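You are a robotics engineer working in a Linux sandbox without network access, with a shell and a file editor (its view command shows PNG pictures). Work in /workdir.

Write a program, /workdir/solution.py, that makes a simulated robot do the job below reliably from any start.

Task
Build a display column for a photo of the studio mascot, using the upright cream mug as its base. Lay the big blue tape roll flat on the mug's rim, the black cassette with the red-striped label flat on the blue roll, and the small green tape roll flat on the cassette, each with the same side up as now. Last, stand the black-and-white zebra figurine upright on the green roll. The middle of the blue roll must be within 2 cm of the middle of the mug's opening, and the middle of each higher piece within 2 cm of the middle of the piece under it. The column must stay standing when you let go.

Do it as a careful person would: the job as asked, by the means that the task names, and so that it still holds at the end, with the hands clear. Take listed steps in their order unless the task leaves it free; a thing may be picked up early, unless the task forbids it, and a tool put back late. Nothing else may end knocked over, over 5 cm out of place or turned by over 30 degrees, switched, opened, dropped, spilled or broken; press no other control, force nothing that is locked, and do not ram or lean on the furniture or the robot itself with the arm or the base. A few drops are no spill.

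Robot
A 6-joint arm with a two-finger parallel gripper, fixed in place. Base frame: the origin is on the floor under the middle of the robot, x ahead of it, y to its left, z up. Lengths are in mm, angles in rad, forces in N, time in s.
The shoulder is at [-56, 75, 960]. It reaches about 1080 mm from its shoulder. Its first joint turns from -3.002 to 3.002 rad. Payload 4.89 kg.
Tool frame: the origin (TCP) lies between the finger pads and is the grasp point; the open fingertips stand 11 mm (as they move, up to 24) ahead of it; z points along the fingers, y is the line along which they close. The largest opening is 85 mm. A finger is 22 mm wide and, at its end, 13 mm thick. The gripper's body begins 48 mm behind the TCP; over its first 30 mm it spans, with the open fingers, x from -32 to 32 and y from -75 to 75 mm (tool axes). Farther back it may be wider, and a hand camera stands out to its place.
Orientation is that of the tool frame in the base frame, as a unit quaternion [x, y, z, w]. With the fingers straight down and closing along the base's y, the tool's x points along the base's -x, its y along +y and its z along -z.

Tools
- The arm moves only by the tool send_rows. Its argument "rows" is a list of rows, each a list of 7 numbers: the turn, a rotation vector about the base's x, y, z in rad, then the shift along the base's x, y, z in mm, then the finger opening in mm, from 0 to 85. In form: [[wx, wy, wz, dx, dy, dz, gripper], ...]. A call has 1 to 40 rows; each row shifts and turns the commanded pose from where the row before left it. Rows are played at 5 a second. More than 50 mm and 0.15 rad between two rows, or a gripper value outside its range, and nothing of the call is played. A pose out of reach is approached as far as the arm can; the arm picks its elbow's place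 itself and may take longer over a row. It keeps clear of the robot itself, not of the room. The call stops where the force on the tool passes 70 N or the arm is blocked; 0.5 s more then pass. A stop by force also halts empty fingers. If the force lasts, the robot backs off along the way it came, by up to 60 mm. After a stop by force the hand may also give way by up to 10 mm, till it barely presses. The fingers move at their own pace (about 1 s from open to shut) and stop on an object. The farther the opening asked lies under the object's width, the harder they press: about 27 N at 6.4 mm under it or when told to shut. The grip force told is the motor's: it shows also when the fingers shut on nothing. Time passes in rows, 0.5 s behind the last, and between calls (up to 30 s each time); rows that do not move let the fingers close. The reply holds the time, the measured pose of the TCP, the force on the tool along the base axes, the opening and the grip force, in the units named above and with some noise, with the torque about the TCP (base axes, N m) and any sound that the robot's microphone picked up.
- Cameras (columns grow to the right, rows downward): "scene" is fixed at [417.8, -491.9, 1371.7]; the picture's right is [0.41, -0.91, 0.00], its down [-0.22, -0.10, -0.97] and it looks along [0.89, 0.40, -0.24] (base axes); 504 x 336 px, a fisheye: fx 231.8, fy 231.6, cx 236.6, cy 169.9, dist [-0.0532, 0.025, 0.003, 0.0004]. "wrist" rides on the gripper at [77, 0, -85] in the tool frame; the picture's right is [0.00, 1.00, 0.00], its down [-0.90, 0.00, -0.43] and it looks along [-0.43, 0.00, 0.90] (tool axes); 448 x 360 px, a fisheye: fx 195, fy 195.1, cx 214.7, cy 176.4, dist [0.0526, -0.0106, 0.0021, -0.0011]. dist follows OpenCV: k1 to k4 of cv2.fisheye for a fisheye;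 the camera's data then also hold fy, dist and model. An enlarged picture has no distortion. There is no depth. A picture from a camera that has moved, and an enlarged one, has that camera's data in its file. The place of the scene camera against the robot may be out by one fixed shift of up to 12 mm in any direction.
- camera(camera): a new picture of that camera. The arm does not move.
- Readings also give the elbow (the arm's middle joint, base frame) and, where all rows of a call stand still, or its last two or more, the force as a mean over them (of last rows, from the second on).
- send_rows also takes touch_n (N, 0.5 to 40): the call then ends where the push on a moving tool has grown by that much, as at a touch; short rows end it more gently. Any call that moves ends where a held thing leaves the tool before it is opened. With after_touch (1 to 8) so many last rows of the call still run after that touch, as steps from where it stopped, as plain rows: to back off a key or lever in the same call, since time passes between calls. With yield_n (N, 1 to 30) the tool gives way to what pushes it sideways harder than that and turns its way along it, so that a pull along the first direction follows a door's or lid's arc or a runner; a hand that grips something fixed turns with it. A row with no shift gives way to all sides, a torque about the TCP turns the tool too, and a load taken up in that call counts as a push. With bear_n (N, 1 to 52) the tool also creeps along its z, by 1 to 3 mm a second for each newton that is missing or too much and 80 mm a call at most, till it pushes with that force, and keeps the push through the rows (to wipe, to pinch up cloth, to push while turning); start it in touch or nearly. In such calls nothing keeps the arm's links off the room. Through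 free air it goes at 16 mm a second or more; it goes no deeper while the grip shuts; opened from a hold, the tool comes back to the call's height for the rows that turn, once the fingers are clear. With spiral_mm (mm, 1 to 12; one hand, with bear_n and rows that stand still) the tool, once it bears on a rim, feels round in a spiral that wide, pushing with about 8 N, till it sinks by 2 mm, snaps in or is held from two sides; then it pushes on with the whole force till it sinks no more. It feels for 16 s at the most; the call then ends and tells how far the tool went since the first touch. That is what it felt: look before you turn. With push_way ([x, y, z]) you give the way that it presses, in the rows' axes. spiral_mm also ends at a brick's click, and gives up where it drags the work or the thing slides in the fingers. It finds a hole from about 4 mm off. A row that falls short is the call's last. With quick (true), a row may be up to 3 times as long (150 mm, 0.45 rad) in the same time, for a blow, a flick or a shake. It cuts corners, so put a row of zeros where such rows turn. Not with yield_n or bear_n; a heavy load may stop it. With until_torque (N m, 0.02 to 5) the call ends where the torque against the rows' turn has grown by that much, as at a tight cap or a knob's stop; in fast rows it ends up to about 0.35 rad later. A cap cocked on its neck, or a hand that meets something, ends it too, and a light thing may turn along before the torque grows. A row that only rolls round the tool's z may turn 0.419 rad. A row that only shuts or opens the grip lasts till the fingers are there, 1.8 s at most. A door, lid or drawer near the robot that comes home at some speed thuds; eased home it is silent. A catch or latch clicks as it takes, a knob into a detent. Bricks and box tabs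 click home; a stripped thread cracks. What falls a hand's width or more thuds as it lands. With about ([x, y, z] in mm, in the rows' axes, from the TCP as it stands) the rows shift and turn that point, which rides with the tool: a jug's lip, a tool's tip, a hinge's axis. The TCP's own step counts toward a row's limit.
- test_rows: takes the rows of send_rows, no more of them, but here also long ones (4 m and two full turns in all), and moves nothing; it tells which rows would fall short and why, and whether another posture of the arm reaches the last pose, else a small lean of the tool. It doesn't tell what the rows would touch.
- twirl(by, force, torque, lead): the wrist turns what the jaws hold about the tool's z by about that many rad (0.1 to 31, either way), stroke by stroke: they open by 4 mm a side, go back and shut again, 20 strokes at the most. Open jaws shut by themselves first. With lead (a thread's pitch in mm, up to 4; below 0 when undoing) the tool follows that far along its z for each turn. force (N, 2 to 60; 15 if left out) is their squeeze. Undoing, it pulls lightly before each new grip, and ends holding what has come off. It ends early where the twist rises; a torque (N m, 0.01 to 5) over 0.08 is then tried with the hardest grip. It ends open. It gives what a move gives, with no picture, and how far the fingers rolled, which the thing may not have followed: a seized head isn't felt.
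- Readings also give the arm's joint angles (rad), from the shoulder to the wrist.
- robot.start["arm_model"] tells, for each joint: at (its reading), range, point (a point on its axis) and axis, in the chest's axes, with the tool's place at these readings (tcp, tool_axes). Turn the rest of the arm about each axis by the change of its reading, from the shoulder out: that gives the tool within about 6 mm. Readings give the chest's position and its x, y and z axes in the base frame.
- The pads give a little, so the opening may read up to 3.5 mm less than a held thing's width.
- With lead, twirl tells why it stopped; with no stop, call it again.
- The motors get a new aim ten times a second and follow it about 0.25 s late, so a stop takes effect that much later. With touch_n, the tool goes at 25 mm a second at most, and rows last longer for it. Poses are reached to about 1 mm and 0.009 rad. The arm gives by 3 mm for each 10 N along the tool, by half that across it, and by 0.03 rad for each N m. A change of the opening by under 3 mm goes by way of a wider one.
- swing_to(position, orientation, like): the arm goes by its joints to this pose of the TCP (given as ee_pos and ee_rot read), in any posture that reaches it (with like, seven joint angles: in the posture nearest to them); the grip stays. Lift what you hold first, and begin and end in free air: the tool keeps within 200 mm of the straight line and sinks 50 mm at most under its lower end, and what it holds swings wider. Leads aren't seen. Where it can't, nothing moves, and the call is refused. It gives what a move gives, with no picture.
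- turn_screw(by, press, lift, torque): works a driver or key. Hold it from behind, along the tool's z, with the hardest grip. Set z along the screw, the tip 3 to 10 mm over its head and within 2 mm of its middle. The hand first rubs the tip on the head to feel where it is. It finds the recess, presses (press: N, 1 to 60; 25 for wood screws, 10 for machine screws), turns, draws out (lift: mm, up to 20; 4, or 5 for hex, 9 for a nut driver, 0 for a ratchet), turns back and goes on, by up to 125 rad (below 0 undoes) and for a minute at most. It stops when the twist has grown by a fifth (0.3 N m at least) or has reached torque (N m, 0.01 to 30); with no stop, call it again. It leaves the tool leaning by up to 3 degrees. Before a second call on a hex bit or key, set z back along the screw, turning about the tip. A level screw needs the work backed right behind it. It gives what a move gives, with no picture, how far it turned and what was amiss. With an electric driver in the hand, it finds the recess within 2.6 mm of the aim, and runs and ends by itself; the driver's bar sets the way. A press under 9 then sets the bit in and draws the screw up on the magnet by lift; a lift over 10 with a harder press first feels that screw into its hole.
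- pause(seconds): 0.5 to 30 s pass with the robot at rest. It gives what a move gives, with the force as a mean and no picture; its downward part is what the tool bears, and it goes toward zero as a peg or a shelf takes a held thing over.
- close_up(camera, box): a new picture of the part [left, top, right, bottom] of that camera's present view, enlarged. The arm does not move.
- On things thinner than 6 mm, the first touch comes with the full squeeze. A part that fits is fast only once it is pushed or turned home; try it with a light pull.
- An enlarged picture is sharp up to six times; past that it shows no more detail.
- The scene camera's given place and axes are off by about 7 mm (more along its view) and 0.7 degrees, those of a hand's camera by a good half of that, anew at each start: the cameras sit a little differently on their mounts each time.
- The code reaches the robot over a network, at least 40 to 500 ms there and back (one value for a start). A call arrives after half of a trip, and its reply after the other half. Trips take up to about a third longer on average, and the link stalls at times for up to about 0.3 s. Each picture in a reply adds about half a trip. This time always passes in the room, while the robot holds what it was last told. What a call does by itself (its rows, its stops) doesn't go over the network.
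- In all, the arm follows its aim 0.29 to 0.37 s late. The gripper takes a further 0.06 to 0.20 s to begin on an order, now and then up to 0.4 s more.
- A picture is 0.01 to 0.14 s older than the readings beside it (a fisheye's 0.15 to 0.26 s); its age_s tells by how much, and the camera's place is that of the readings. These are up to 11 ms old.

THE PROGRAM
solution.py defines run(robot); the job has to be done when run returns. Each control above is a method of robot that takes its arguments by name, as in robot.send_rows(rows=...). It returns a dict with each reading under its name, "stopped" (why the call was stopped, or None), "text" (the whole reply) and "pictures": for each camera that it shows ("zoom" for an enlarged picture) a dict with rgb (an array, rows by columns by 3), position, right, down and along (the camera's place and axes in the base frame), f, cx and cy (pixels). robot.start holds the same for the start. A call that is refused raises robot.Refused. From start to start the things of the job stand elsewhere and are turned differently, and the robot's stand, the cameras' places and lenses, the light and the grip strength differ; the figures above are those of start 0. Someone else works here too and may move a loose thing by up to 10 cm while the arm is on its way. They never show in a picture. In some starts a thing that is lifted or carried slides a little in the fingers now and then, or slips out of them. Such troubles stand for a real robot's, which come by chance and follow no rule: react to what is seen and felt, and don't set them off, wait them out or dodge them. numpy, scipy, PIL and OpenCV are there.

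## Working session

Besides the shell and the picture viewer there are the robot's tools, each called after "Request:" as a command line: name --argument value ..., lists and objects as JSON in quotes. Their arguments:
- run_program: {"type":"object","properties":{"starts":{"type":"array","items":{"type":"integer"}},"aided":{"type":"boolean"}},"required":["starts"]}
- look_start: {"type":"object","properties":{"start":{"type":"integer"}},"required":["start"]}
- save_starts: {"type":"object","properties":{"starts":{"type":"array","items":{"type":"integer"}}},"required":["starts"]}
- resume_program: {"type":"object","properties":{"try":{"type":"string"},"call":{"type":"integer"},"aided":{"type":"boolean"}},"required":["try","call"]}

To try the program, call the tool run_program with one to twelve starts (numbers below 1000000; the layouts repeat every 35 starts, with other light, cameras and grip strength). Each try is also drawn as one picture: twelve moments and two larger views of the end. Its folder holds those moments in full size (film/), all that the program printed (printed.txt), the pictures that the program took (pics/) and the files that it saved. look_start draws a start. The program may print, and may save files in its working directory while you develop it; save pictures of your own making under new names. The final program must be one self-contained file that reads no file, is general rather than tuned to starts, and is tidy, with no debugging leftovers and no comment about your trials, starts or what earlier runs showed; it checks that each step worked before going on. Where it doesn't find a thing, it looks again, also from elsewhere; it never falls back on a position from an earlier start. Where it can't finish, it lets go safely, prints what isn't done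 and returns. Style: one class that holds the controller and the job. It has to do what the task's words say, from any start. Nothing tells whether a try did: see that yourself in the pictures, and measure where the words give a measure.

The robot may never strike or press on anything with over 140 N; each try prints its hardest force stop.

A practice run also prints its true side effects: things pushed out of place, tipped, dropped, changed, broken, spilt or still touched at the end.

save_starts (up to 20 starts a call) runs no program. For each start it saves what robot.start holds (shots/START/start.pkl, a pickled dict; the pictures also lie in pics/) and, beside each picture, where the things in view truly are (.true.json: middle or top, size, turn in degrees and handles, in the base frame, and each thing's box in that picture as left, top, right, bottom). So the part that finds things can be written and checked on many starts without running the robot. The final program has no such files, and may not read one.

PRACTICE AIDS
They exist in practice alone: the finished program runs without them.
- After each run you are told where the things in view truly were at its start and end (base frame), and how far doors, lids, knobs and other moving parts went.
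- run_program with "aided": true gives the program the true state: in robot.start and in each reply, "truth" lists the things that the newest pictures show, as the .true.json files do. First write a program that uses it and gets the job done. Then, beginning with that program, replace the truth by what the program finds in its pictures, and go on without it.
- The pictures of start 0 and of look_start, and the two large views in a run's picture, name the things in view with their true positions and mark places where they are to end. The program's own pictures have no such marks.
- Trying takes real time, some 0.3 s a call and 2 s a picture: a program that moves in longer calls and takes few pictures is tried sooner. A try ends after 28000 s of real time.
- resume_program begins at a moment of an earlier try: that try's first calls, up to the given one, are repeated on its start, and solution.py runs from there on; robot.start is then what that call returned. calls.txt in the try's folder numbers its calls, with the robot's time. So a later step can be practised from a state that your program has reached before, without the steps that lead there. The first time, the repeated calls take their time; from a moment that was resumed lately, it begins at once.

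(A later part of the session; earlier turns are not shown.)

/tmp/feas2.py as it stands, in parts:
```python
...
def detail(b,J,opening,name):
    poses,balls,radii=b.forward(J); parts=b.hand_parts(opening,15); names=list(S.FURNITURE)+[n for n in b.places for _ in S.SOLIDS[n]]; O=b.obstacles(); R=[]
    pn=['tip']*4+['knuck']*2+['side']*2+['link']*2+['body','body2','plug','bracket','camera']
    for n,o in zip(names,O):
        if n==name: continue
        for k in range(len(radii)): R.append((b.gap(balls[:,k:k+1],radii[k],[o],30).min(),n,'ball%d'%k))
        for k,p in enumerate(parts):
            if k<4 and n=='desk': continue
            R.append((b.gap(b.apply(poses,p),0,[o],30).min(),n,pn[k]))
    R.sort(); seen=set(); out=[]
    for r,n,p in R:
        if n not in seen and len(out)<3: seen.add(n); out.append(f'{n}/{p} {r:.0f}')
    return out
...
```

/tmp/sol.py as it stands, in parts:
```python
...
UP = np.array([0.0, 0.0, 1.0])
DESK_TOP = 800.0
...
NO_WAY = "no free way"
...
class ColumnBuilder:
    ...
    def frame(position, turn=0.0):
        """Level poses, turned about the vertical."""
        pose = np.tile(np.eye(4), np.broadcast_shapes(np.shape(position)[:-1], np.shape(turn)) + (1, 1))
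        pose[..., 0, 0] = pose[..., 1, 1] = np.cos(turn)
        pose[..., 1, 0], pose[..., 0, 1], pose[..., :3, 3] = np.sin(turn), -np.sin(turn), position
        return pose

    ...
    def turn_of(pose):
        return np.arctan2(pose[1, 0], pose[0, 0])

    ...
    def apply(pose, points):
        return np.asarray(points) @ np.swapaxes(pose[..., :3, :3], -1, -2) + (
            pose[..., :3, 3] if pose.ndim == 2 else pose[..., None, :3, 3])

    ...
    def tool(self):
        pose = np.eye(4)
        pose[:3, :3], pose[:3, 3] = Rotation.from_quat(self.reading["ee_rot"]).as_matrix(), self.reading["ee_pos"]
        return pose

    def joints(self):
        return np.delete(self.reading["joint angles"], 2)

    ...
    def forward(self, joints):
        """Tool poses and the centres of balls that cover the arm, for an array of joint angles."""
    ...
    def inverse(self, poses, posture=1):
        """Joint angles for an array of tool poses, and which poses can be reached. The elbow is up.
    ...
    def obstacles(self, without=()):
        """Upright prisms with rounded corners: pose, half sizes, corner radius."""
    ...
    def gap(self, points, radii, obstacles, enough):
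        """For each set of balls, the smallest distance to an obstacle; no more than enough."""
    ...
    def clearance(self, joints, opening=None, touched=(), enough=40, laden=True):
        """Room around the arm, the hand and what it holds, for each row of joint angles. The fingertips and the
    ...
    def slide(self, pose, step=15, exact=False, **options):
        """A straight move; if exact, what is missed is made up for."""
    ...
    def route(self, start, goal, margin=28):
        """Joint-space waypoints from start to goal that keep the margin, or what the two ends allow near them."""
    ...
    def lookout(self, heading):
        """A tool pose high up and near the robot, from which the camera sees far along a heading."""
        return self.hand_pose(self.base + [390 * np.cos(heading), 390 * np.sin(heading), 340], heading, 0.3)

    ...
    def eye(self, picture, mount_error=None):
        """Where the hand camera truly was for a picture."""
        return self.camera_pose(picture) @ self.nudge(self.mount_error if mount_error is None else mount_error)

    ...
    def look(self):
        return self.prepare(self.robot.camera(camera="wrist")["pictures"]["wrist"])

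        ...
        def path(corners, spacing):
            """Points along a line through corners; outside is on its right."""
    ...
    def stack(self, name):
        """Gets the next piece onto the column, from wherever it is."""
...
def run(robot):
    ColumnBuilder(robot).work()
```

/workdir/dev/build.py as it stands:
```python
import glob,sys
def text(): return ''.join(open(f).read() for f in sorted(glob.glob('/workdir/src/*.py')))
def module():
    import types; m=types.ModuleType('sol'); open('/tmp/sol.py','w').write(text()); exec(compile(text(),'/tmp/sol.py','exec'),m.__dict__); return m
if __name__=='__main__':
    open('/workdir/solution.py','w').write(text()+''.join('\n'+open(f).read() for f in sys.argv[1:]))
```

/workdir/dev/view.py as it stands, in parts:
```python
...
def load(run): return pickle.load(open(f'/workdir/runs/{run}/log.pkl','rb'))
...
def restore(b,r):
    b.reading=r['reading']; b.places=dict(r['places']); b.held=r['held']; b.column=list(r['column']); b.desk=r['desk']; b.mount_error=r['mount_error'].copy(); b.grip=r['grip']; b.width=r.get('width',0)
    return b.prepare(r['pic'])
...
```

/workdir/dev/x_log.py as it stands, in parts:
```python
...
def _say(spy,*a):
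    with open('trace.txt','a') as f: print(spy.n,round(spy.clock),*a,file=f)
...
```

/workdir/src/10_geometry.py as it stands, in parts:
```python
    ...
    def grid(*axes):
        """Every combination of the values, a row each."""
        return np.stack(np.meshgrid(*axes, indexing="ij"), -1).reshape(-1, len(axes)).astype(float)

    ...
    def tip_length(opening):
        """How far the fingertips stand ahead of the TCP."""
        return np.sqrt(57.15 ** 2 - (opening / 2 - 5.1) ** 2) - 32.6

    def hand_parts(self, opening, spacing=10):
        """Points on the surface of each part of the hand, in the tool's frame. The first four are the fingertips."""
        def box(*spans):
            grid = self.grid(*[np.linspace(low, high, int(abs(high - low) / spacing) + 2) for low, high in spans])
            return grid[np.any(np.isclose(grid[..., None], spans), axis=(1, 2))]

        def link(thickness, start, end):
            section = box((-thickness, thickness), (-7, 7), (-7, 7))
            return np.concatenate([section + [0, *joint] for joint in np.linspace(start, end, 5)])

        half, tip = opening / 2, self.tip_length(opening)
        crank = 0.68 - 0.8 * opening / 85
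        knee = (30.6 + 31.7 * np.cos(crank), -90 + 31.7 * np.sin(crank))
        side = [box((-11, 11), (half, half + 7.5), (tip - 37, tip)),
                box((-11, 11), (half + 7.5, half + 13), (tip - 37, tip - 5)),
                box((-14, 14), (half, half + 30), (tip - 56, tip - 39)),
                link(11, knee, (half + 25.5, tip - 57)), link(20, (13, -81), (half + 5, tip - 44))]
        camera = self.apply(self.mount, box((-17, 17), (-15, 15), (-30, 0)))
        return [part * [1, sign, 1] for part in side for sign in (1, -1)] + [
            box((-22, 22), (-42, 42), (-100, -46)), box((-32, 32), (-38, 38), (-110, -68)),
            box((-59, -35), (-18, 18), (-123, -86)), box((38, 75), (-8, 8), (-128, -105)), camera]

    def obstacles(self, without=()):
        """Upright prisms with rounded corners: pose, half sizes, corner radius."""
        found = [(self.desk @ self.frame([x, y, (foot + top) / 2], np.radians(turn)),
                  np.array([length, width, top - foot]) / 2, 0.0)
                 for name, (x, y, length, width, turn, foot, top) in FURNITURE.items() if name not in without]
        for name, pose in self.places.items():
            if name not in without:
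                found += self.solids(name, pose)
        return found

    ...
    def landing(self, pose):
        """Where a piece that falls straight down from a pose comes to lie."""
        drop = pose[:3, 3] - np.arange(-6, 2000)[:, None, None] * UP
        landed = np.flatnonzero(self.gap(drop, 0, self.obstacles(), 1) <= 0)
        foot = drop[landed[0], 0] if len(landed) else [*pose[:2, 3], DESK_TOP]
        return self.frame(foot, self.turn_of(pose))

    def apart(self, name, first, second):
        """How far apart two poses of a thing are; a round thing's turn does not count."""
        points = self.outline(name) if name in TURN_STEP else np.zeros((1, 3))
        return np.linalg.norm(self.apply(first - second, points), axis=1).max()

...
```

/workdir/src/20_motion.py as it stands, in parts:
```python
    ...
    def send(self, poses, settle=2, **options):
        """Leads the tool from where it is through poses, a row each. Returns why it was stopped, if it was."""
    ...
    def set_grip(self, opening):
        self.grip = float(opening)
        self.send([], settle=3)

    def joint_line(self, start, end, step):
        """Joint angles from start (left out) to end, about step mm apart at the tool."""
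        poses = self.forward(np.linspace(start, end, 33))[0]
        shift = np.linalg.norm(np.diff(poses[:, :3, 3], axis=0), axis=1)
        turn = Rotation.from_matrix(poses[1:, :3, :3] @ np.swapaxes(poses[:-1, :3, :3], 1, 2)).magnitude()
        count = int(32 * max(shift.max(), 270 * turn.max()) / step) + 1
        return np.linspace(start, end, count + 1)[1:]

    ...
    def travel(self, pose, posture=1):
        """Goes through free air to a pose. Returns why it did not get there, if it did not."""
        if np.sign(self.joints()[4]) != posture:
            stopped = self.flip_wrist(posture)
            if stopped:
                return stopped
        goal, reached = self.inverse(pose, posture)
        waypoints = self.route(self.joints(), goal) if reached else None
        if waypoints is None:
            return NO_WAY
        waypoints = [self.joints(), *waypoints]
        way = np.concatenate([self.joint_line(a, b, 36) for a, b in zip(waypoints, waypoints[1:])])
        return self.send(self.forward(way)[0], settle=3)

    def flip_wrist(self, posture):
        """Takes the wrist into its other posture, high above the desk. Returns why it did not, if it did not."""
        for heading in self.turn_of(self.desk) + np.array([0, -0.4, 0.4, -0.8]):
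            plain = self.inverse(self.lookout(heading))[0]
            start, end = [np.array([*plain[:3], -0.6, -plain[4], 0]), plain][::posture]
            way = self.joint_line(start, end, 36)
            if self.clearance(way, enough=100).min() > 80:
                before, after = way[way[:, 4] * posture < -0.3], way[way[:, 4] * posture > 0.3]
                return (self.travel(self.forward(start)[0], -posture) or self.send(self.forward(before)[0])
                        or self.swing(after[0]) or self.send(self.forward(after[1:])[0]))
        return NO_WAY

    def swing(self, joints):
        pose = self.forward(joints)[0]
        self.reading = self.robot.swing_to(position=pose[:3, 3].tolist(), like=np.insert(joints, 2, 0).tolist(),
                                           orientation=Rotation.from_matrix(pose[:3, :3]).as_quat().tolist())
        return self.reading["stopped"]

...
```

```bash
cd /workdir/dev; cat > x_res.py <<'E'
RESUME=('015_start27',35)
def _main(spy,b):
    D=np.linalg.inv(b.desk); np.set_printoptions(suppress=True,precision=2)
    def show(tag):
        b.reading=spy.pause(seconds=1.0); x=b.reading; F=D[:3,:3]@x['wrist_force']; T=D[:3,:3]@x['ft_torque']
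        _say(spy,tag,(D@b.tool())[:3,3],'F',F,'T',T,'r',1000*np.cross(F,T)/(F@F))
    def go(x,y,z,**k):
        p=b.tool(); p[:3,3]=b.apply(b.desk,[x,y,z]); return b.slide(p,step=3,**k)
    go(346,-380,847); show('a')
    go(374,-380,845,touch_n=12); show('fwd')
    go(346,-380,847); go(346,-380,880,touch_n=12); show('up346')
    go(346,-380,847); go(325,-380,847); go(325,-380,900,touch_n=12); show('up325')
    go(325,-380,847); go(305,-380,847); go(305,-380,920,touch_n=12); show('up305')
    go(305,-380,847); go(290,-380,847); go(290,-380,920,touch_n=12); show('up290')
    go(290,-380,847); go(346,-380,847); go(346,-380,836);  go(364,-380,836,touch_n=12); show('low')
    go(346,-380,836); go(346,-380,847); go(300,-380,850)
    cv2.imwrite('under.png',b.look()['rgb'][...,::-1])
E
python3 build.py x_log.py x_res.py
```

```text
(no output)
```

Request:
resume_program --try "015_start27" --call 102

```text
start 27: the program ran to its end; ended at 294 s after 28 calls; force stops 0; side effects: none; picture: runs/017_start27/film.png
truly, at the start (base frame, mm): masking tape middle [459.0, 427.0, 812.0], turned 50.0 degrees; mug middle [554.0, 313.0, 847.0], turned 154.0 degrees; cassette middle [352.0, 604.0, 804.0], turned -45.0 degrees; insulating tape middle [691.0, 647.0, 809.0], turned -20.0 degrees; zebra figurine middle [1130.0, 120.0, 1056.0], turned -67.0 degrees; fn key middle [673.0, 231.0, 807.0], slid to -0.0 (shut 0.0, open 2.0); ctrl key middle [657.0, 248.0, 807.0], slid to -0.0 (shut 0.0, open 2.0); alt key middle [689.0, 214.0, 807.0], slid to -0.0 (shut 0.0, open 2.0); shift key middle [677.0, 254.0, 809.0], slid to -0.0 (shut 0.0, open 2.0); caps key middle [686.0, 270.0, 810.0], slid to -0.0 (shut 0.0, open 2.0); space bar middle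 [737.0, 164.0, 807.0], slid to -0.0 (shut 0.0, open 2.0); tab key middle [698.0, 284.0, 812.0], slid to -0.0 (shut 0.0, open 2.0); esc key middle [723.0, 310.0, 815.0], slid to -0.0 (shut 0.0, open 2.0); controller phones knob middle [861.0, 270.0, 875.0], turned to 0.0 degrees (shut 0.0, open 270.0); interface level dial middle [720.0, 394.0, 846.0], turned to 130.0 degrees (shut 0.0, open 270.0); controller volume knob middle [896.0, 231.0, 877.0], turned to 100.0 degrees (shut 0.0, open 270.0)
truly, at the end (base frame, mm): masking tape middle [571.0, 304.0, 907.0], turned 28.0 degrees; mug middle [554.0, 313.0, 847.0], turned 154.0 degrees; cassette middle [412.0, 583.0, 804.0], turned -49.0 degrees; insulating tape middle [701.0, 658.0, 809.0], turned -21.0 degrees; zebra figurine middle [1130.0, 120.0, 1056.0], turned -67.0 degrees; audio interface middle [720.0, 455.0, 830.0], turned -46.0 degrees; router input 7 button middle [748.0, 714.0, 832.0], slid to -0.0 (shut 0.0, open 2.0); router input 8 button middle [762.0, 700.0, 832.0], slid to -0.0 (shut 0.0, open 2.0); router input 6 button middle [733.0, 729.0, 832.0], slid to -0.0 (shut 0.0, open 2.0); router output 7 button middle [748.0, 714.0, 815.0], slid to -0.0 (shut 0.0, open 2.0); router output 8 button middle [762.0, 700.0, 815.0], slid to -0.0 (shut 0.0, open 2.0); router input 9 button middle [777.0, 685.0, 832.0], slid to -0.0 (shut 0.0, open 2.0); router output 6 button middle [733.0, 729.0, 815.0], slid to -0.0 (shut 0.0, open 2.0); router output 9 button middle [777.0, 685.0, 815.0], slid to -0.0 (shut 0.0, open 2.0); router input 10 button middle [791.0, 671.0, 832.0], slid to -0.0 (shut 0.0, open 2.0); router input 5 button middle [715.0, 748.0, 832.0], slid to -0.0 (shut 0.0, open 2.0)
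truly, parts that move: fn key slides from 0 (shut) to 2 (open) mm: -0 at the start, -0 to -0 on the way, -0 at the end; ctrl key slides from 0 (shut) to 2 (open) mm: -0 at the start, -0 to -0 on the way, -0 at the end; alt key slides from 0 (shut) to 2 (open) mm: -0 at the start, -0 to -0 on the way, -0 at the end; shift key slides from 0 (shut) to 2 (open) mm: -0 at the start, -0 to -0 on the way, -0 at the end; caps key slides from 0 (shut) to 2 (open) mm: -0 at the start, -0 to -0 on the way, -0 at the end; space bar slides from 0 (shut) to 2 (open) mm: -0 at the start, -0 to -0 on the way, -0 at the end; tab key slides from 0 (shut) to 2 (open) mm: -0 at the start, -0 to -0 on the way, -0 at the end; esc key slides from 0 (shut) to 2 (open) mm: -0 at the start, -0 to -0 on the way, -0 at the end
```

```bash
cd /workdir/runs/017*; cat trace.txt | grep -v touch
```

```text
104 215 a [ 347.09 -379.88  846.2 ] F [-0.28 -0.14 -0.2 ] T [ 0.01 -0.05 -0.03] r [-40.49 -70.66 107.14]
106 220 fwd [ 371.91 -379.84  844.4 ] F [-4.74  1.35 -4.2 ] T [-0.   -0.79 -0.05] r [-81.01  -5.56  89.57]
109 228 up346 [ 346.6  -379.67  879.9 ] F [ 0.49 -0.92 -0.9 ] T [-0.01  0.02 -0.01] r [14.89  5.94  2.11]
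113 240 up325 [ 325.6  -379.72  883.9 ] F [-0.07 -0.92 -1.3 ] T [ 0.04 -0.04  0.03] r [-32.6  -20.84  16.54]
117 253 up305 [ 304.59 -379.9   898.7 ] F [ 0.35 -0.07 -0.5 ] T [ 0.03 -0.03 -0.05] r [-27.9    9.34 -21.05]
121 268 up290 [ 289.32 -380.03  910.  ] F [-0.21 -0.21 -0.4 ] T [-0.03  0.    0.  ] r [  0.05  45.25 -24.  ]
126 284 low [ 364.42 -379.55  836.  ] F [-0.57 -0.85 -1.2 ] T [-0.01 -0.01 -0.01] r [-3.42  4.57 -1.61]
130 293 end cpu 1
```

```bash
cd /workdir/runs/017_start27; python3 - <<'E'
import sys; sys.path.insert(0,'/workdir/dev'); sys.path.insert(0,'/tmp')
from feas2 import *
b,recs=run('017_start27',S); restore(b,recs[0]); D=np.linalg.inv(b.desk)
for n,kw,x in pickle.load(open('notes.pkl','rb')):
    b.reading=x; print(n,len(kw['rows']),(D@b.tool())[:3,3],(D@b.tool())[:3,2],D[:3,:3]@x['wrist_force'],D[:3,:3]@x['ft_torque'],(x['stopped'] or '')[:18], detail(b,b.joints()[None],0,'green roll')[0])
E
```

```text
103 15 [ 347.16 -379.81  846.2 ] [ 0.87 -0.   -0.5 ] [-0.57  0.42 -0.2 ] [ 0.01 -0.    0.01]  shelf/side 14
105 11 [ 371.91 -379.84  844.4 ] [ 0.88 -0.   -0.48] [-3.96 -0.14 -4.7 ] [-0.03 -0.81 -0.07]  shelf/ball34 14
107 11 [ 346.67 -380.87  848.5 ] [ 0.87 -0.   -0.5 ] [-0.92 -0.35 -0.2 ] [ 0.03 -0.    0.01]  shelf/side 13
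108 13 [ 346.6  -379.67  879.9 ] [ 0.87 -0.   -0.5 ] [-1.13 -0.14  0.  ] [-0.04 -0.01 -0.01]  shelf/side -8
110 13 [ 345.18 -380.8   846.9 ] [ 0.87 -0.   -0.5 ] [ 0.99 -0.28  0.  ] [-0.04 -0.04 -0.03]  shelf/side 14
111 9 [ 325.45 -380.    847.4 ] [ 0.87 -0.   -0.5 ] [-0.71 -0.14  0.2 ] [ 0.    0.   -0.02]  shelf/side 12
112 20 [ 326.66 -380.07  884.2 ] [ 0.87 -0.   -0.49] [ 0.14 -0.85 -5.9 ] [ 0.08 -0.18  0.  ] stopped in row 17: shelf/side -5
114 15 [ 325.24 -380.78  847.8 ] [ 0.87 -0.   -0.5 ] [ 0.21 -0.07 -0.1 ] [-0.02  0.02  0.  ]  shelf/side 12
115 9 [ 304.95 -379.55  847.1 ] [ 0.87 -0.   -0.5 ] [-0.28 -0.14  0.3 ] [ 0.05 -0.01  0.01]  interface/plug 21
116 27 [ 304.95 -379.83  898.9 ] [ 0.87 -0.   -0.49] [-0.64  1.06 -5.  ] [ 0.03 -0.14 -0.02] stopped in row 21: shelf/side 1
118 20 [ 305.51 -379.98  847.1 ] [ 0.87 -0.   -0.5 ] [ 0.35  0.35 -0.4 ] [-0.01  0.01  0.01]  shelf/side 22
119 8 [ 290.59 -379.04  847.  ] [ 0.87 -0.   -0.5 ] [ 0.49 -0.07 -0.2 ] [0.03 0.01 0.  ]  interface/plug 23
120 27 [ 289.46 -380.03  910.  ] [ 0.87 -0.   -0.5 ] [-0.5  -0.07 -2.3 ] [-0.   -0.06  0.02] stopped in row 26: shelf/side 6
122 24 [ 289.46 -380.31  846.5 ] [ 0.86 -0.   -0.5 ] [-1.06 -0.35 -0.3 ] [0.04 0.01 0.01]  interface/plug 20
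123 21 [ 345.47 -379.53  846.1 ] [ 0.86 -0.   -0.5 ] [-0.14  0.57  0.1 ] [-0.01 -0.01  0.02]  shelf/side 15
124 6 [ 345.82 -381.16  836.6 ] [ 0.86 -0.   -0.5 ] [-0.07  0.07 -0.6 ] [ 0.03  0.01 -0.01]  desk/side 14
125 9 [ 364.35 -379.48  835.9 ] [ 0.86 -0.   -0.5 ] [ 0.85 -0.14 -0.2 ] [0.   0.01 0.01]  desk/side 13
127 9 [ 346.67 -379.32  836.2 ] [ 0.86 -0.   -0.5 ] [-0.   -0.28 -0.6 ] [ 0.01 -0.01 -0.01]  desk/side 14
128 6 [ 345.89 -379.95  846.4 ] [ 0.86 -0.   -0.5 ] [-0.42  0.71 -0.9 ] [-0.01 -0.01  0.01]  shelf/side 15
129 18 [ 300.92 -380.18  848.5 ] [ 0.86 -0.   -0.5 ] [0.35 0.49 0.1 ] [ 0.01 -0.01  0.02]  shelf/side 22
```

View /workdir/runs/017_start27/under.png

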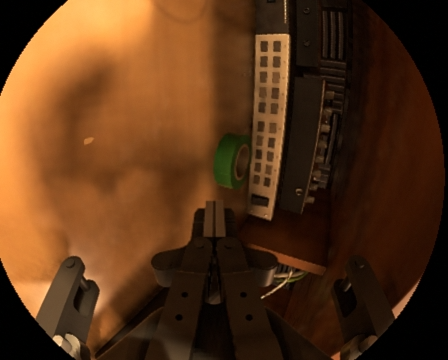

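```bash
cd /workdir/dev; cat > x_res.py <<'E'
RESUME=('015_start27',35)
def _main(spy,b):
    D=np.linalg.inv(b.desk); np.set_printoptions(suppress=True,precision=2)
    t=np.radians(72); Z=np.array([np.sin(t),0,-np.cos(t)]); N=np.array([np.cos(t),0,np.sin(t)]); E=np.array([290,-330,953.])
    def pose(z,h,spin):
        p=np.eye(4); p[:3,:3]=np.column_stack([[0,1,0],N,Z]); p[:3,3]=E-z*Z-h*N
        return b.desk@p@b.frame(0*UP,np.radians(spin))
    out=[]
    b.slide(pose(30,70,0),step=10)
    for spin in (0,45,90,135,180,225):
        b.slide(pose(40,70,spin),step=25); row=[]
        for z in (15,-5,-25,-40,-55,-70,-85,-100,-112,-124,-136,-148,-160,-172):
            h0=72 if spin<200 else 85
            J=b.inverse(np.array([pose(z,h0,spin),pose(z,40,spin)]),-1)[0]; _,balls,radii=b.forward(J)
            if b.gap(balls[:,:-3],radii[:-3],b.obstacles(),40).min()<6: row.append('x'); continue
            if b.slide(pose(z,h0,spin),step=5,touch_n=6): row.append('in'); break
            st=b.slide(pose(z,0,spin),step=2,touch_n=4,settle=0)
            r=(D@b.tool())[:3,3]; row.append('%d:%.0f'%(z,(E-r)@N)+('' if st else '?'))
            b.slide(pose(z,h0,spin),step=12)
        b.slide(pose(40,h0,spin),step=12)
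        _say(spy,'spin',spin,*row)
E
python3 build.py x_log.py x_res.py
```

```text
(no output)
```

Request:
resume_program --try "015_start27" --call 102

```text
start 27: the program ran to its end; ended at 765 s after 185 calls; force stops 0; side effects: none; picture: runs/018_start27/film.png
truly, at the start (base frame, mm): masking tape middle [459.0, 427.0, 812.0], turned 50.0 degrees; mug middle [554.0, 313.0, 847.0], turned 154.0 degrees; cassette middle [352.0, 604.0, 804.0], turned -45.0 degrees; insulating tape middle [691.0, 647.0, 809.0], turned -20.0 degrees; zebra figurine middle [1130.0, 120.0, 1056.0], turned -67.0 degrees; fn key middle [673.0, 231.0, 807.0], slid to -0.0 (shut 0.0, open 2.0); ctrl key middle [657.0, 248.0, 807.0], slid to -0.0 (shut 0.0, open 2.0); alt key middle [689.0, 214.0, 807.0], slid to -0.0 (shut 0.0, open 2.0); shift key middle [677.0, 254.0, 809.0], slid to -0.0 (shut 0.0, open 2.0); caps key middle [686.0, 270.0, 810.0], slid to -0.0 (shut 0.0, open 2.0); space bar middle [737.0, 164.0, 807.0], slid to -0.0 (shut 0.0, open 2.0); tab key middle [698.0, 284.0, 812.0], slid to -0.0 (shut 0.0, open 2.0); esc key middle [723.0, 310.0, 815.0], slid to -0.0 (shut 0.0, open 2.0); controller phones knob middle [861.0, 270.0, 875.0], turned to 0.0 degrees (shut 0.0, open 270.0); interface level dial middle [720.0, 394.0, 846.0], turned to 130.0 degrees (shut 0.0, open 270.0); controller volume knob middle [896.0, 231.0, 877.0], turned to 100.0 degrees (shut 0.0, open 270.0)
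truly, at the end (base frame, mm): masking tape middle [571.0, 304.0, 907.0], turned 28.0 degrees; mug middle [554.0, 313.0, 847.0], turned 154.0 degrees; cassette middle [412.0, 583.0, 804.0], turned -49.0 degrees; insulating tape middle [691.0, 647.0, 809.0], turned -20.0 degrees; zebra figurine middle [1130.0, 120.0, 1056.0], turned -67.0 degrees; interface link button middle [639.0, 458.0, 836.0], slid to -0.0 (shut 0.0, open 2.0); interface cut button middle [661.0, 479.0, 842.0], slid to -0.0 (shut 0.0, open 2.0); interface 48v button middle [682.0, 500.0, 848.0], slid to -0.0 (shut 0.0, open 2.0); interface mute button middle [664.0, 432.0, 836.0], slid to -0.0 (shut 0.0, open 2.0); interface phase button middle [686.0, 453.0, 842.0], slid to -0.0 (shut 0.0, open 2.0); interface pad button middle [707.0, 474.0, 848.0], slid to -0.0 (shut 0.0, open 2.0); audio interface middle [720.0, 455.0, 830.0], turned -46.0 degrees; pocket tuner middle [520.0, 769.0, 1013.0], turned -14.0 degrees; piano c 2 key middle [452.0, 385.0, 730.0], turned to -0.0 degrees (shut 0.0, open 3.0); interface input button middle [749.0, 440.0, 850.0], slid to -0.0 (shut 0.0, open 2.0); interface level dial middle [720.0, 394.0, 846.0], turned to 130.0 degrees (shut 0.0, open 270.0)
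truly, parts that move: fn key slides from 0 (shut) to 2 (open) mm: -0 at the start, -0 to -0 on the way, -0 at the end; ctrl key slides from 0 (shut) to 2 (open) mm: -0 at the start, -0 to -0 on the way, -0 at the end; alt key slides from 0 (shut) to 2 (open) mm: -0 at the start, -0 to -0 on the way, -0 at the end; shift key slides from 0 (shut) to 2 (open) mm: -0 at the start, -0 to -0 on the way, -0 at the end; caps key slides from 0 (shut) to 2 (open) mm: -0 at the start, -0 to -0 on the way, -0 at the end; space bar slides from 0 (shut) to 2 (open) mm: -0 at the start, -0 to -0 on the way, -0 at the end; tab key slides from 0 (shut) to 2 (open) mm: -0 at the start, -0 to -0 on the way, -0 at the end; esc key slides from 0 (shut) to 2 (open) mm: -0 at the start, -0 to -0 on the way, -0 at the end
```

```bash
cd /workdir/runs/018*; cat trace.txt | grep -v touch | cut -c1-250
```

```text
147 332 spin 0 15:12 -5:35 -25:38 -40:39 -55:41 -70:40 -85:35 -100:48 -112:53 -124:55 -136:51 -148:48 -160:44 -172:41
171 403 spin 45 15:16 -5:27 -25:28 -40:29 -55:31 -70:29 -85:70 in
192 477 spin 90 15:11 -5:12 -25:21 -40:20 -55:20 -70:20 in
216 549 spin 135 15:16 -5:27 -25:28 -40:29 -55:30 -70:29 -85:70 in
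260 671 spin 180 15:12 -5:35 -25:37 -40:39 -55:41 -70:40 -85:36 -100:46 -112:52 -124:52 -136:51 -148:47 -160:44 -172:41
287 765 spin 225 15:16 -5:27 -25:28 -40:30 -55:31 -70:30 -85:49 -100:48 in
287 765 end cpu 2
```

```bash
cd /workdir; python3 - <<'E'
import sys; sys.path.insert(0,'/workdir/dev'); sys.path.insert(0,'/tmp')
from feas2 import *
b,recs=run('015_start27',S); restore(b,recs[36]); D=np.linalg.inv(b.desk)
h=b.turn_of(b.desk); plain=b.inverse(b.lookout(h))[0]; st=np.array([*plain[:3],-0.6,-plain[4],0]); print(plain,st,b.clearance(st[None]), b.inverse(b.forward(st)[0],-1))
print(b.clearance(b.joints()[None]))
for k in range(3): print(b.route(b.joints(),st))
for k in range(3): print(b.route(st,b.joints()))
E
```

```text
[ 0.35 -0.41  1.57  1.44  1.45 -0.42] [ 0.35 -0.41  1.57 -0.6  -1.45  0.  ] [40.] (array([ 0.35, -0.41,  1.57, -0.6 , -1.45, -0.  ]), np.False_)
[16.06]
[array([ 0.56,  0.76,  1.38,  0.03, -1.38, -1.69]), array([ 0.52,  0.59,  1.51,  0.  , -1.36, -1.6 ]), array([ 0.51,  0.48,  1.54, -0.04, -1.37, -1.43]), array([ 0.35, -0.41,  1.57, -0.6 , -1.45,  0.  ])]
[array([ 0.58,  0.73,  1.4 ,  0.03, -1.4 , -1.68]), array([ 0.51,  0.45,  1.52, -0.14, -1.34, -1.7 ]), array([ 0.35, -0.41,  1.57, -0.6 , -1.45,  0.  ])]
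[array([ 0.55,  0.77,  1.34,  0.  , -1.37, -1.69]), array([ 0.54,  0.43,  1.58, -0.07, -1.38, -1.54]), array([ 0.35, -0.41,  1.57, -0.6 , -1.45,  0.  ])]
[array([ 0.5 ,  0.58,  1.51, -0.02, -1.33, -1.72]), array([ 0.54,  0.74,  1.39,  0.01, -1.37, -1.7 ]), array([ 0.58,  0.8 ,  1.29, -0.01, -1.4 , -1.68])]
[array([ 0.48,  0.54,  1.48, -0.1 , -1.31, -1.73]), array([ 0.57,  0.72,  1.41,  0.02, -1.39, -1.68]), array([ 0.58,  0.8 ,  1.29, -0.01, -1.4 , -1.68])]
[array([ 0.59,  0.51,  1.52, -0.06, -1.41, -1.61]), array([ 0.56,  0.75,  1.4 ,  0.03, -1.38, -1.69]), array([ 0.58,  0.8 ,  1.29, -0.01, -1.4 , -1.68])]
```

```bash
cd /workdir; python3 - <<'E'
s=open('src/20_motion.py').read()
old=s[s.index("        goal, reached = self.inverse(pose, posture)\n        waypoints"):s.index("    def flip_wrist")]
new='''        goal, reached = self.inverse(pose, posture)
        return self.drive(goal) if reached else NO_WAY

    def drive(self, goal):
        """Goes through free air to joint angles of the same posture. Returns why it did not, if it did not."""
        waypoints = self.route(self.joints(), goal)
        if waypoints is None:
            return NO_WAY
        way = np.concatenate([self.joint_line(a, b, 36) for a, b in itertools.pairwise([self.joints(), *waypoints])])
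        return self.send(self.forward(way)[0], settle=3)

'''
s=s.replace(old,new)
s=s.replace("return (self.travel(self.forward(start)[0], -posture) or self.send(self.forward(before)[0])\n                        or self.swing(after[0]) or self.send(self.forward(after[1:])[0]))","return (self.drive(start) or self.send(self.forward(before)[0]) or self.swing(after[0])\n                        or self.send(self.forward(after[1:])[0]))")
open('src/20_motion.py','w').write(s)
E
cd dev; cat > x_res.py <<'E'
RESUME=('015_start27',35)
def _main(spy,b):
    D=np.linalg.inv(b.desk); np.set_printoptions(suppress=True,precision=2)
    def P(x,y,z,tilt,spin=0):
        t=np.radians(tilt); Z=np.array([np.sin(t),0,-np.cos(t)]); N=np.array([np.cos(t),0,np.sin(t)])
        p=np.eye(4); p[:3,:3]=np.column_stack([[0,1,0],N,Z]); p[:3,3]=x,y,z
        return b.desk@p@b.frame(0*UP,np.radians(spin))
    here=lambda:(D@b.tool())[:3,3]
    b.slide(P(230,-380,900,90),step=12); b.slide(P(240,-380,962,90),step=12)
    b.slide(P(290,-380,962,90),step=2,touch_n=3,settle=0); _say(spy,'front',here()[0]+24.3)
    b.slide(P(240,-380,962,90),step=12); b.slide(P(240,-380,925,90),step=12); b.slide(P(280,-380,925,90),step=12)
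    b.slide(P(280,-380,970,90),step=2,touch_n=3,settle=0); _say(spy,'under',here()[2]+13)
    b.slide(P(280,-380,925,90),step=12); b.slide(P(240,-380,925,90),step=12); b.slide(P(240,-380,1000,90),step=12); b.slide(P(280,-380,1000,90),step=12)
    b.slide(P(280,-380,950,90),step=2,touch_n=3,settle=0); _say(spy,'top',here()[2]-13)
    b.slide(P(280,-380,1000,90),step=12); b.slide(P(200,-380,1000,90),step=12)
    _say(spy,'back',b.travel(P(180,-370,1000,0,-90)),b.joints())
    for opening,spin in ((0,-90),(0,-135),(0,-180),(85,-180),(64,-180),(30,-180)):
        b.set_grip(opening); b.slide(P(190,-370,985,0,spin),step=25); row=[]
        for z in range(25,-130 if opening else -150,-10):
            if opening==0 and z>-65 and spin!=-180: continue
            h0=190 if opening or spin>-180 else 215
            if b.slide(P(h0,-370,972+z,0,spin),step=12): row.append('in'); break
            if z==25: continue
            st=b.slide(P(290,-370,972+z,0,spin),step=3,touch_n=4,settle=0)
            row.append('%d:%.0f'%(z,290-here()[0])+('' if st else '?'))
            b.slide(P(h0,-370,972+z,0,spin),step=15)
        b.slide(P(190,-370,985,0,spin),step=15)
        _say(spy,'opening',opening,'spin',spin,*row)
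E
python3 build.py x_log.py x_res.py
```

```text
(no output)
```

Request:
resume_program --try "015_start27" --call 102

```text
start 27: the program ran to its end; ended at 905 s after 281 calls; force stops 0; side effects: none; picture: runs/019_start27/film.png
truly, at the start (base frame, mm): masking tape middle [459.0, 427.0, 812.0], turned 50.0 degrees; mug middle [554.0, 313.0, 847.0], turned 154.0 degrees; cassette middle [352.0, 604.0, 804.0], turned -45.0 degrees; insulating tape middle [691.0, 647.0, 809.0], turned -20.0 degrees; zebra figurine middle [1130.0, 120.0, 1056.0], turned -67.0 degrees; fn key middle [673.0, 231.0, 807.0], slid to -0.0 (shut 0.0, open 2.0); ctrl key middle [657.0, 248.0, 807.0], slid to -0.0 (shut 0.0, open 2.0); alt key middle [689.0, 214.0, 807.0], slid to -0.0 (shut 0.0, open 2.0); shift key middle [677.0, 254.0, 809.0], slid to -0.0 (shut 0.0, open 2.0); caps key middle [686.0, 270.0, 810.0], slid to -0.0 (shut 0.0, open 2.0); space bar middle [737.0, 164.0, 807.0], slid to -0.0 (shut 0.0, open 2.0); tab key middle [698.0, 284.0, 812.0], slid to -0.0 (shut 0.0, open 2.0); esc key middle [723.0, 310.0, 815.0], slid to -0.0 (shut 0.0, open 2.0); controller phones knob middle [861.0, 270.0, 875.0], turned to 0.0 degrees (shut 0.0, open 270.0); interface level dial middle [720.0, 394.0, 846.0], turned to 130.0 degrees (shut 0.0, open 270.0); controller volume knob middle [896.0, 231.0, 877.0], turned to 100.0 degrees (shut 0.0, open 270.0)
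truly, at the end (base frame, mm): masking tape middle [571.0, 304.0, 907.0], turned 28.0 degrees; mug middle [554.0, 313.0, 847.0], turned 154.0 degrees; cassette middle [412.0, 583.0, 804.0], turned -49.0 degrees; insulating tape middle [691.0, 647.0, 809.0], turned -20.0 degrees; zebra figurine middle [1130.0, 120.0, 1056.0], turned -67.0 degrees; interface link button middle [639.0, 458.0, 836.0], slid to -0.0 (shut 0.0, open 2.0); interface cut button middle [661.0, 479.0, 842.0], slid to -0.0 (shut 0.0, open 2.0); interface 48v button middle [682.0, 500.0, 848.0], slid to -0.0 (shut 0.0, open 2.0); interface mute button middle [664.0, 432.0, 836.0], slid to -0.0 (shut 0.0, open 2.0); interface phase button middle [686.0, 453.0, 842.0], slid to -0.0 (shut 0.0, open 2.0); interface pad button middle [707.0, 474.0, 848.0], slid to -0.0 (shut 0.0, open 2.0); wooden wedge middle [623.0, 722.0, 1006.0], turned -85.0 degrees; wooden shim middle [785.0, 481.0, 973.0], turned -59.0 degrees; audio interface middle [720.0, 455.0, 830.0], turned -46.0 degrees; interface level dial middle [720.0, 394.0, 846.0], turned to 130.0 degrees (shut 0.0, open 270.0); interface input button middle [749.0, 440.0, 850.0], slid to -0.0 (shut 0.0, open 2.0)
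truly, parts that move: fn key slides from 0 (shut) to 2 (open) mm: -0 at the start, -0 to -0 on the way, -0 at the end; ctrl key slides from 0 (shut) to 2 (open) mm: -0 at the start, -0 to -0 on the way, -0 at the end; alt key slides from 0 (shut) to 2 (open) mm: -0 at the start, -0 to -0 on the way, -0 at the end; shift key slides from 0 (shut) to 2 (open) mm: -0 at the start, -0 to -0 on the way, -0 at the end; caps key slides from 0 (shut) to 2 (open) mm: -0 at the start, -0 to -0 on the way, -0 at the end; space bar slides from 0 (shut) to 2 (open) mm: -0 at the start, -0 to -0 on the way, -0 at the end; tab key slides from 0 (shut) to 2 (open) mm: -0 at the start, -0 to -0 on the way, -0 at the end; esc key slides from 0 (shut) to 2 (open) mm: -0 at the start, -0 to -0 on the way, -0 at the end
```

```bash
cd /workdir/runs/019*; cat trace.txt | grep -v touch | cut -c1-250
```

```text
105 220 front 288.3767276525462
109 228 under 952.8
114 239 top 971.3
116 244 flip_wrist
121 261 back None [ 0.62  0.47  1.35  1.81  1.58 -0.16]
151 341 opening 0 spin -90 -65:22 -75:22 -85:55 -95:55 -105:55 -115:55 -125:55 -135:55 -145:46
181 422 opening 0 spin -135 -65:33 -75:33 -85:51 -95:50 -105:52 -115:55 -125:56 -135:56 -145:56
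236 543 opening 0 spin -180 15:14 5:16 -5:35 -15:38 -25:38 -35:40 -45:41 -55:42 -65:43 -75:44 -85:43 -95:41 -105:52 -115:54 -125:54 -135:53 -145:54
285 658 opening 85 spin -180 15:-1? 5:52 -5:57 -15:60 -25:60 -35:80 -45:82 -55:82 -65:79 -75:72 -85:63 -95:54 -105:50 -115:54 -125:54
334 775 opening 64 spin -180 15:46 5:46 -5:49 -15:49 -25:71 -35:73 -45:73 -55:69 -65:64 -75:59 -85:53 -95:49 -105:50 -115:53 -125:55
383 905 opening 30 spin -180 15:28 5:31 -5:32 -15:55 -25:55 -35:55 -45:53 -55:52 -65:50 -75:49 -85:47 -95:44 -105:51 -115:53 -125:54
383 905 end cpu 2
```

```bash
cd /workdir; python3 - <<'E'
s=open('src/10_geometry.py').read()
old=s[s.index("        half, tip = opening / 2, self.tip_length(opening)"):s.index("    def obstacles")]
new='''        half, tip = opening / 2, self.tip_length(opening)
        side = [box((-11, 11), (half, half + 7.5), (tip - 37, tip)),
                box((-11, 11), (half + 7.5, half + 13), (tip - 37, tip - 5)),
                box((-14, 14), (half, half + 37), (tip - 56, tip - 28 - opening / 12)),
                link(11, (33, -81), (half + 30, tip - 50)), link(20, (13, -81), (half + 5, tip - 44))]
        angles, z = self.grid(np.arange(24) * np.pi / 12, (-128, -113, -98)).T
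        collar = np.stack([53 * np.cos(angles), 53 * np.sin(angles), z], -1)
        camera = self.apply(self.mount, box((-17, 17), (-15, 15), (-30, 0)))
        return [part * [1, sign, 1] for part in side for sign in (1, -1)] + [
            box((-22, 22), (-38, 38), (-100, -46)), box((-54, 32), (-18, 18), (-123, -78)), collar,
            box((38, 75), (-8, 8), (-128, -105)), camera]

'''
s=s.replace(old,new)
old=s[s.index("        drop = pose[:3, 3] - np.arange"):s.index("    def apart")]
new='''        drop = np.stack(np.broadcast_arrays(*pose[:2, 3], np.arange(round(pose[2, 3]) + 6, 0, -1.0)), -1)
        landed = drop[self.gap(drop[:, None], 0, self.obstacles(), 1) < 0.5]
        return self.frame(landed[0] if len(landed) else [*pose[:2, 3], DESK_TOP], self.turn_of(pose))

'''
s=s.replace(old,new)
open('src/10_geometry.py','w').write(s)
E
sed -i "s/'plug','bracket'/'collar','bracket'/; s/'body2'/'plug'/" /tmp/feas2.py
(python3 /tmp/feas.py $(seq 0 2 34) > /tmp/f0.txt &  python3 /tmp/feas.py $(seq 1 2 34) > /tmp/f1.txt; wait); cat /tmp/f0.txt /tmp/f1.txt | sort -n
```

```text
0 | blue c1.9 t0 put34 | cass c2.4 t0 put35 | PULL p-1 room7 to [ 204. -276.] route 4 | gree c2.0 t0 put35 | zebr c5.6 t65 put29 d12 | 21.3
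1 | blue c2.0 t0 put35 | cass c2.1 t0 put34 | PULL p1 room11 to [ 202. -250.] route 2 | gree c2.1 t0 put34 | zebr NOGRASP | 17.6
2 | blue c1.9 t0 put34 | cass c2.0 t0 put35 | PULL p-1 room9 to [ 203. -277.] route 2 | gree c1.9 t0 put35 | zebr NOGRASP | 18.4
3 | blue c2.0 t0 put34 | cass c2.1 t0 put35 | gree c2.6 t23 put34 | zebr c2.3 t0 put35 | 15.6
4 | blue c2.0 t0 put34 | cass c3.8 t17 put35 | PULL p1 room16 to [ 201. -223.] route 2 | gree c2.0 t0 put34 | zebr c5.5 t65 put23 d12 | 16.0
5 | blue c2.0 t0 put20 | cass c3.8 t11 put5 | PULL p1 room20 to [ 175. -226.] route 2 | gree c2.7 t11 put6 | zebr c2.2 t0 put35 | 14.1
6 | blue c1.9 t0 put35 | cass c4.0 t17 put34 | PULL p-1 room9 to [ 203. -223.] route 2 | gree c2.0 t0 put34 | zebr NOGRASP | 13.0
7 | blue c2.0 t0 put35 | cass c2.0 t0 put34 | gree c3.0 t0 put34 | zebr c5.5 t65 put26 d12 | 14.1
8 | blue c2.0 t0 put35 | cass c2.4 t0 put34 | PULL p-1 room9 to [ 203. -250.] route 2 | gree c2.1 t0 put34 | zebr NOGRASP | 14.7
9 | blue c2.0 t0 put34 | cass c2.1 t0 put35 | PULL p1 room11 to [ 202. -275.] route 3 | gree c2.0 t0 put35 | zebr c5.6 t65 put28 d12 | 17.1
10 | blue c2.1 t0 put35 | cass c2.1 t0 put34 | gree c3.3 t34 put34 | zebr c2.1 t0 put34 | 11.0
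11 | blue c1.9 t0 put35 | cass c2.0 t0 put34 | gree c2.9 t29 put34 | zebr c2.1 t0 put34 | 12.1
12 | blue c2.0 t0 put35 | cass c2.0 t0 put34 | PULL p-1 room7 to [ 203. -276.] route 3 | gree c2.1 t0 put34 | zebr c5.5 t65 put23 d12 | 15.2
13 | blue c1.9 t0 put34 | cass c2.1 t0 put35 | PULL p1 room7 to [ 203. -220.] route 2 | gree c2.0 t0 put35 | zebr NOGRASP | 17.8
14 | blue c2.0 t0 put35 | cass c2.0 t0 put34 | gree c2.0 t0 put34 | zebr c2.2 t0 put34 | 15.3
15 | blue c2.0 t0 put35 | cass c2.2 t0 put34 | PULL p1 room22 to [ 201. -275.] route 2 | gree c2.0 t0 put34 | zebr c5.5 t65 put21 d12 | 18.5
16 | blue c2.0 t0 put35 | cass c2.0 t0 put34 | gree c2.6 t17 put34 | zebr c3.7 t9 put34 | 17.2
17 | blue c2.0 t0 put35 | cass c1.9 t0 put35 | PULL p-1 room9 to [ 203. -276.] route 2 | gree c2.1 t0 put35 | zebr c5.5 t65 put24 d12 | 24.4
18 | blue c2.0 t0 put35 | cass c2.0 t0 put35 | PULL p1 room19 to [ 200. -280.] route 2 | gree c2.1 t0 put35 | zebr c5.5 t65 put25 d12 | 20.2
19 | blue c1.9 t0 put34 | cass c2.0 t0 put35 | NOPULL | gree NOGRASP | zebr c6.4 t65 put28 d6 | 57.4
20 | blue c2.0 t0 put34 | cass c2.2 t0 put35 | gree c2.0 t0 put35 | zebr c2.2 t0 put35 | 20.8
21 | blue c1.9 t0 put35 | cass c2.3 t0 put34 | NOPULL | gree NOGRASP | zebr NOGRASP | 56.6
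22 | blue c1.9 t0 put35 | cass c2.8 t0 put34 | PULL p-1 room7 to [ 204. -275.] route 2 | gree c2.1 t0 put34 | zebr NOGRASP | 14.5
23 | blue c1.9 t0 put19 | cass c2.1 t0 put9 | PULL p-1 room7 to [ 203. -224.] route 4 | gree c2.2 t0 put9 | zebr c5.5 t65 put12 d12 | 19.1
24 | blue c1.9 t0 put34 | cass c2.1 t0 put34 | gree c2.5 t6 put34 | zebr c2.9 t26 put34 | 13.6
25 | blue c1.9 t0 put34 | cass c1.9 t0 put35 | PULL p-1 room7 to [ 203. -225.] route 2 | gree c2.1 t6 put35 | zebr c5.5 t65 put26 d12 | 21.9
26 | blue c2.0 t0 put34 | cass c2.0 t0 put35 | gree c2.8 t23 put35 | zebr c2.0 t0 put35 | 14.8
27 | blue c1.9 t0 put34 | cass c2.2 t0 put34 | NOPULL | gree NOGRASP | zebr c5.4 t65 put29 d12 | 46.3
28 | blue c1.9 t0 put34 | cass c3.4 t0 put35 | gree c2.8 t17 put34 | zebr c2.1 t0 put35 | 12.3
29 | blue c2.0 t0 put35 | cass c2.1 t0 put34 | PULL p1 room13 to [ 202. -276.] route 4 | gree c2.0 t0 put34 | zebr NOGRASP | 24.5
30 | blue c1.9 t0 put34 | cass c2.0 t0 put35 | PULL p-1 room7 to [ 203. -282.] route 3 | gree c2.0 t0 put35 | zebr c5.5 t65 put26 d12 | 19.4
31 | blue c2.0 t0 put35 | cass c2.0 t0 put34 | gree c3.0 t29 put34 | zebr c3.7 t9 put34 | 16.9
32 | blue c2.0 t0 put35 | cass c2.1 t0 put34 | gree c3.3 t40 put34 | zebr c2.2 t0 put34 | 17.5
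33 | blue c2.0 t0 put34 | cass c2.1 t0 put35 | PULL p1 room20 to [ 200. -224.] route 2 | gree c2.0 t0 put35 | zebr c5.6 t65 put23 d12 | 21.5
34 | blue c2.0 t0 put34 | cass c3.3 t0 put35 | PULL p-1 room15 to [ 201. -280.] route 2 | gree c2.0 t0 put35 | zebr c5.5 t65 put30 d12 | 25.2
```

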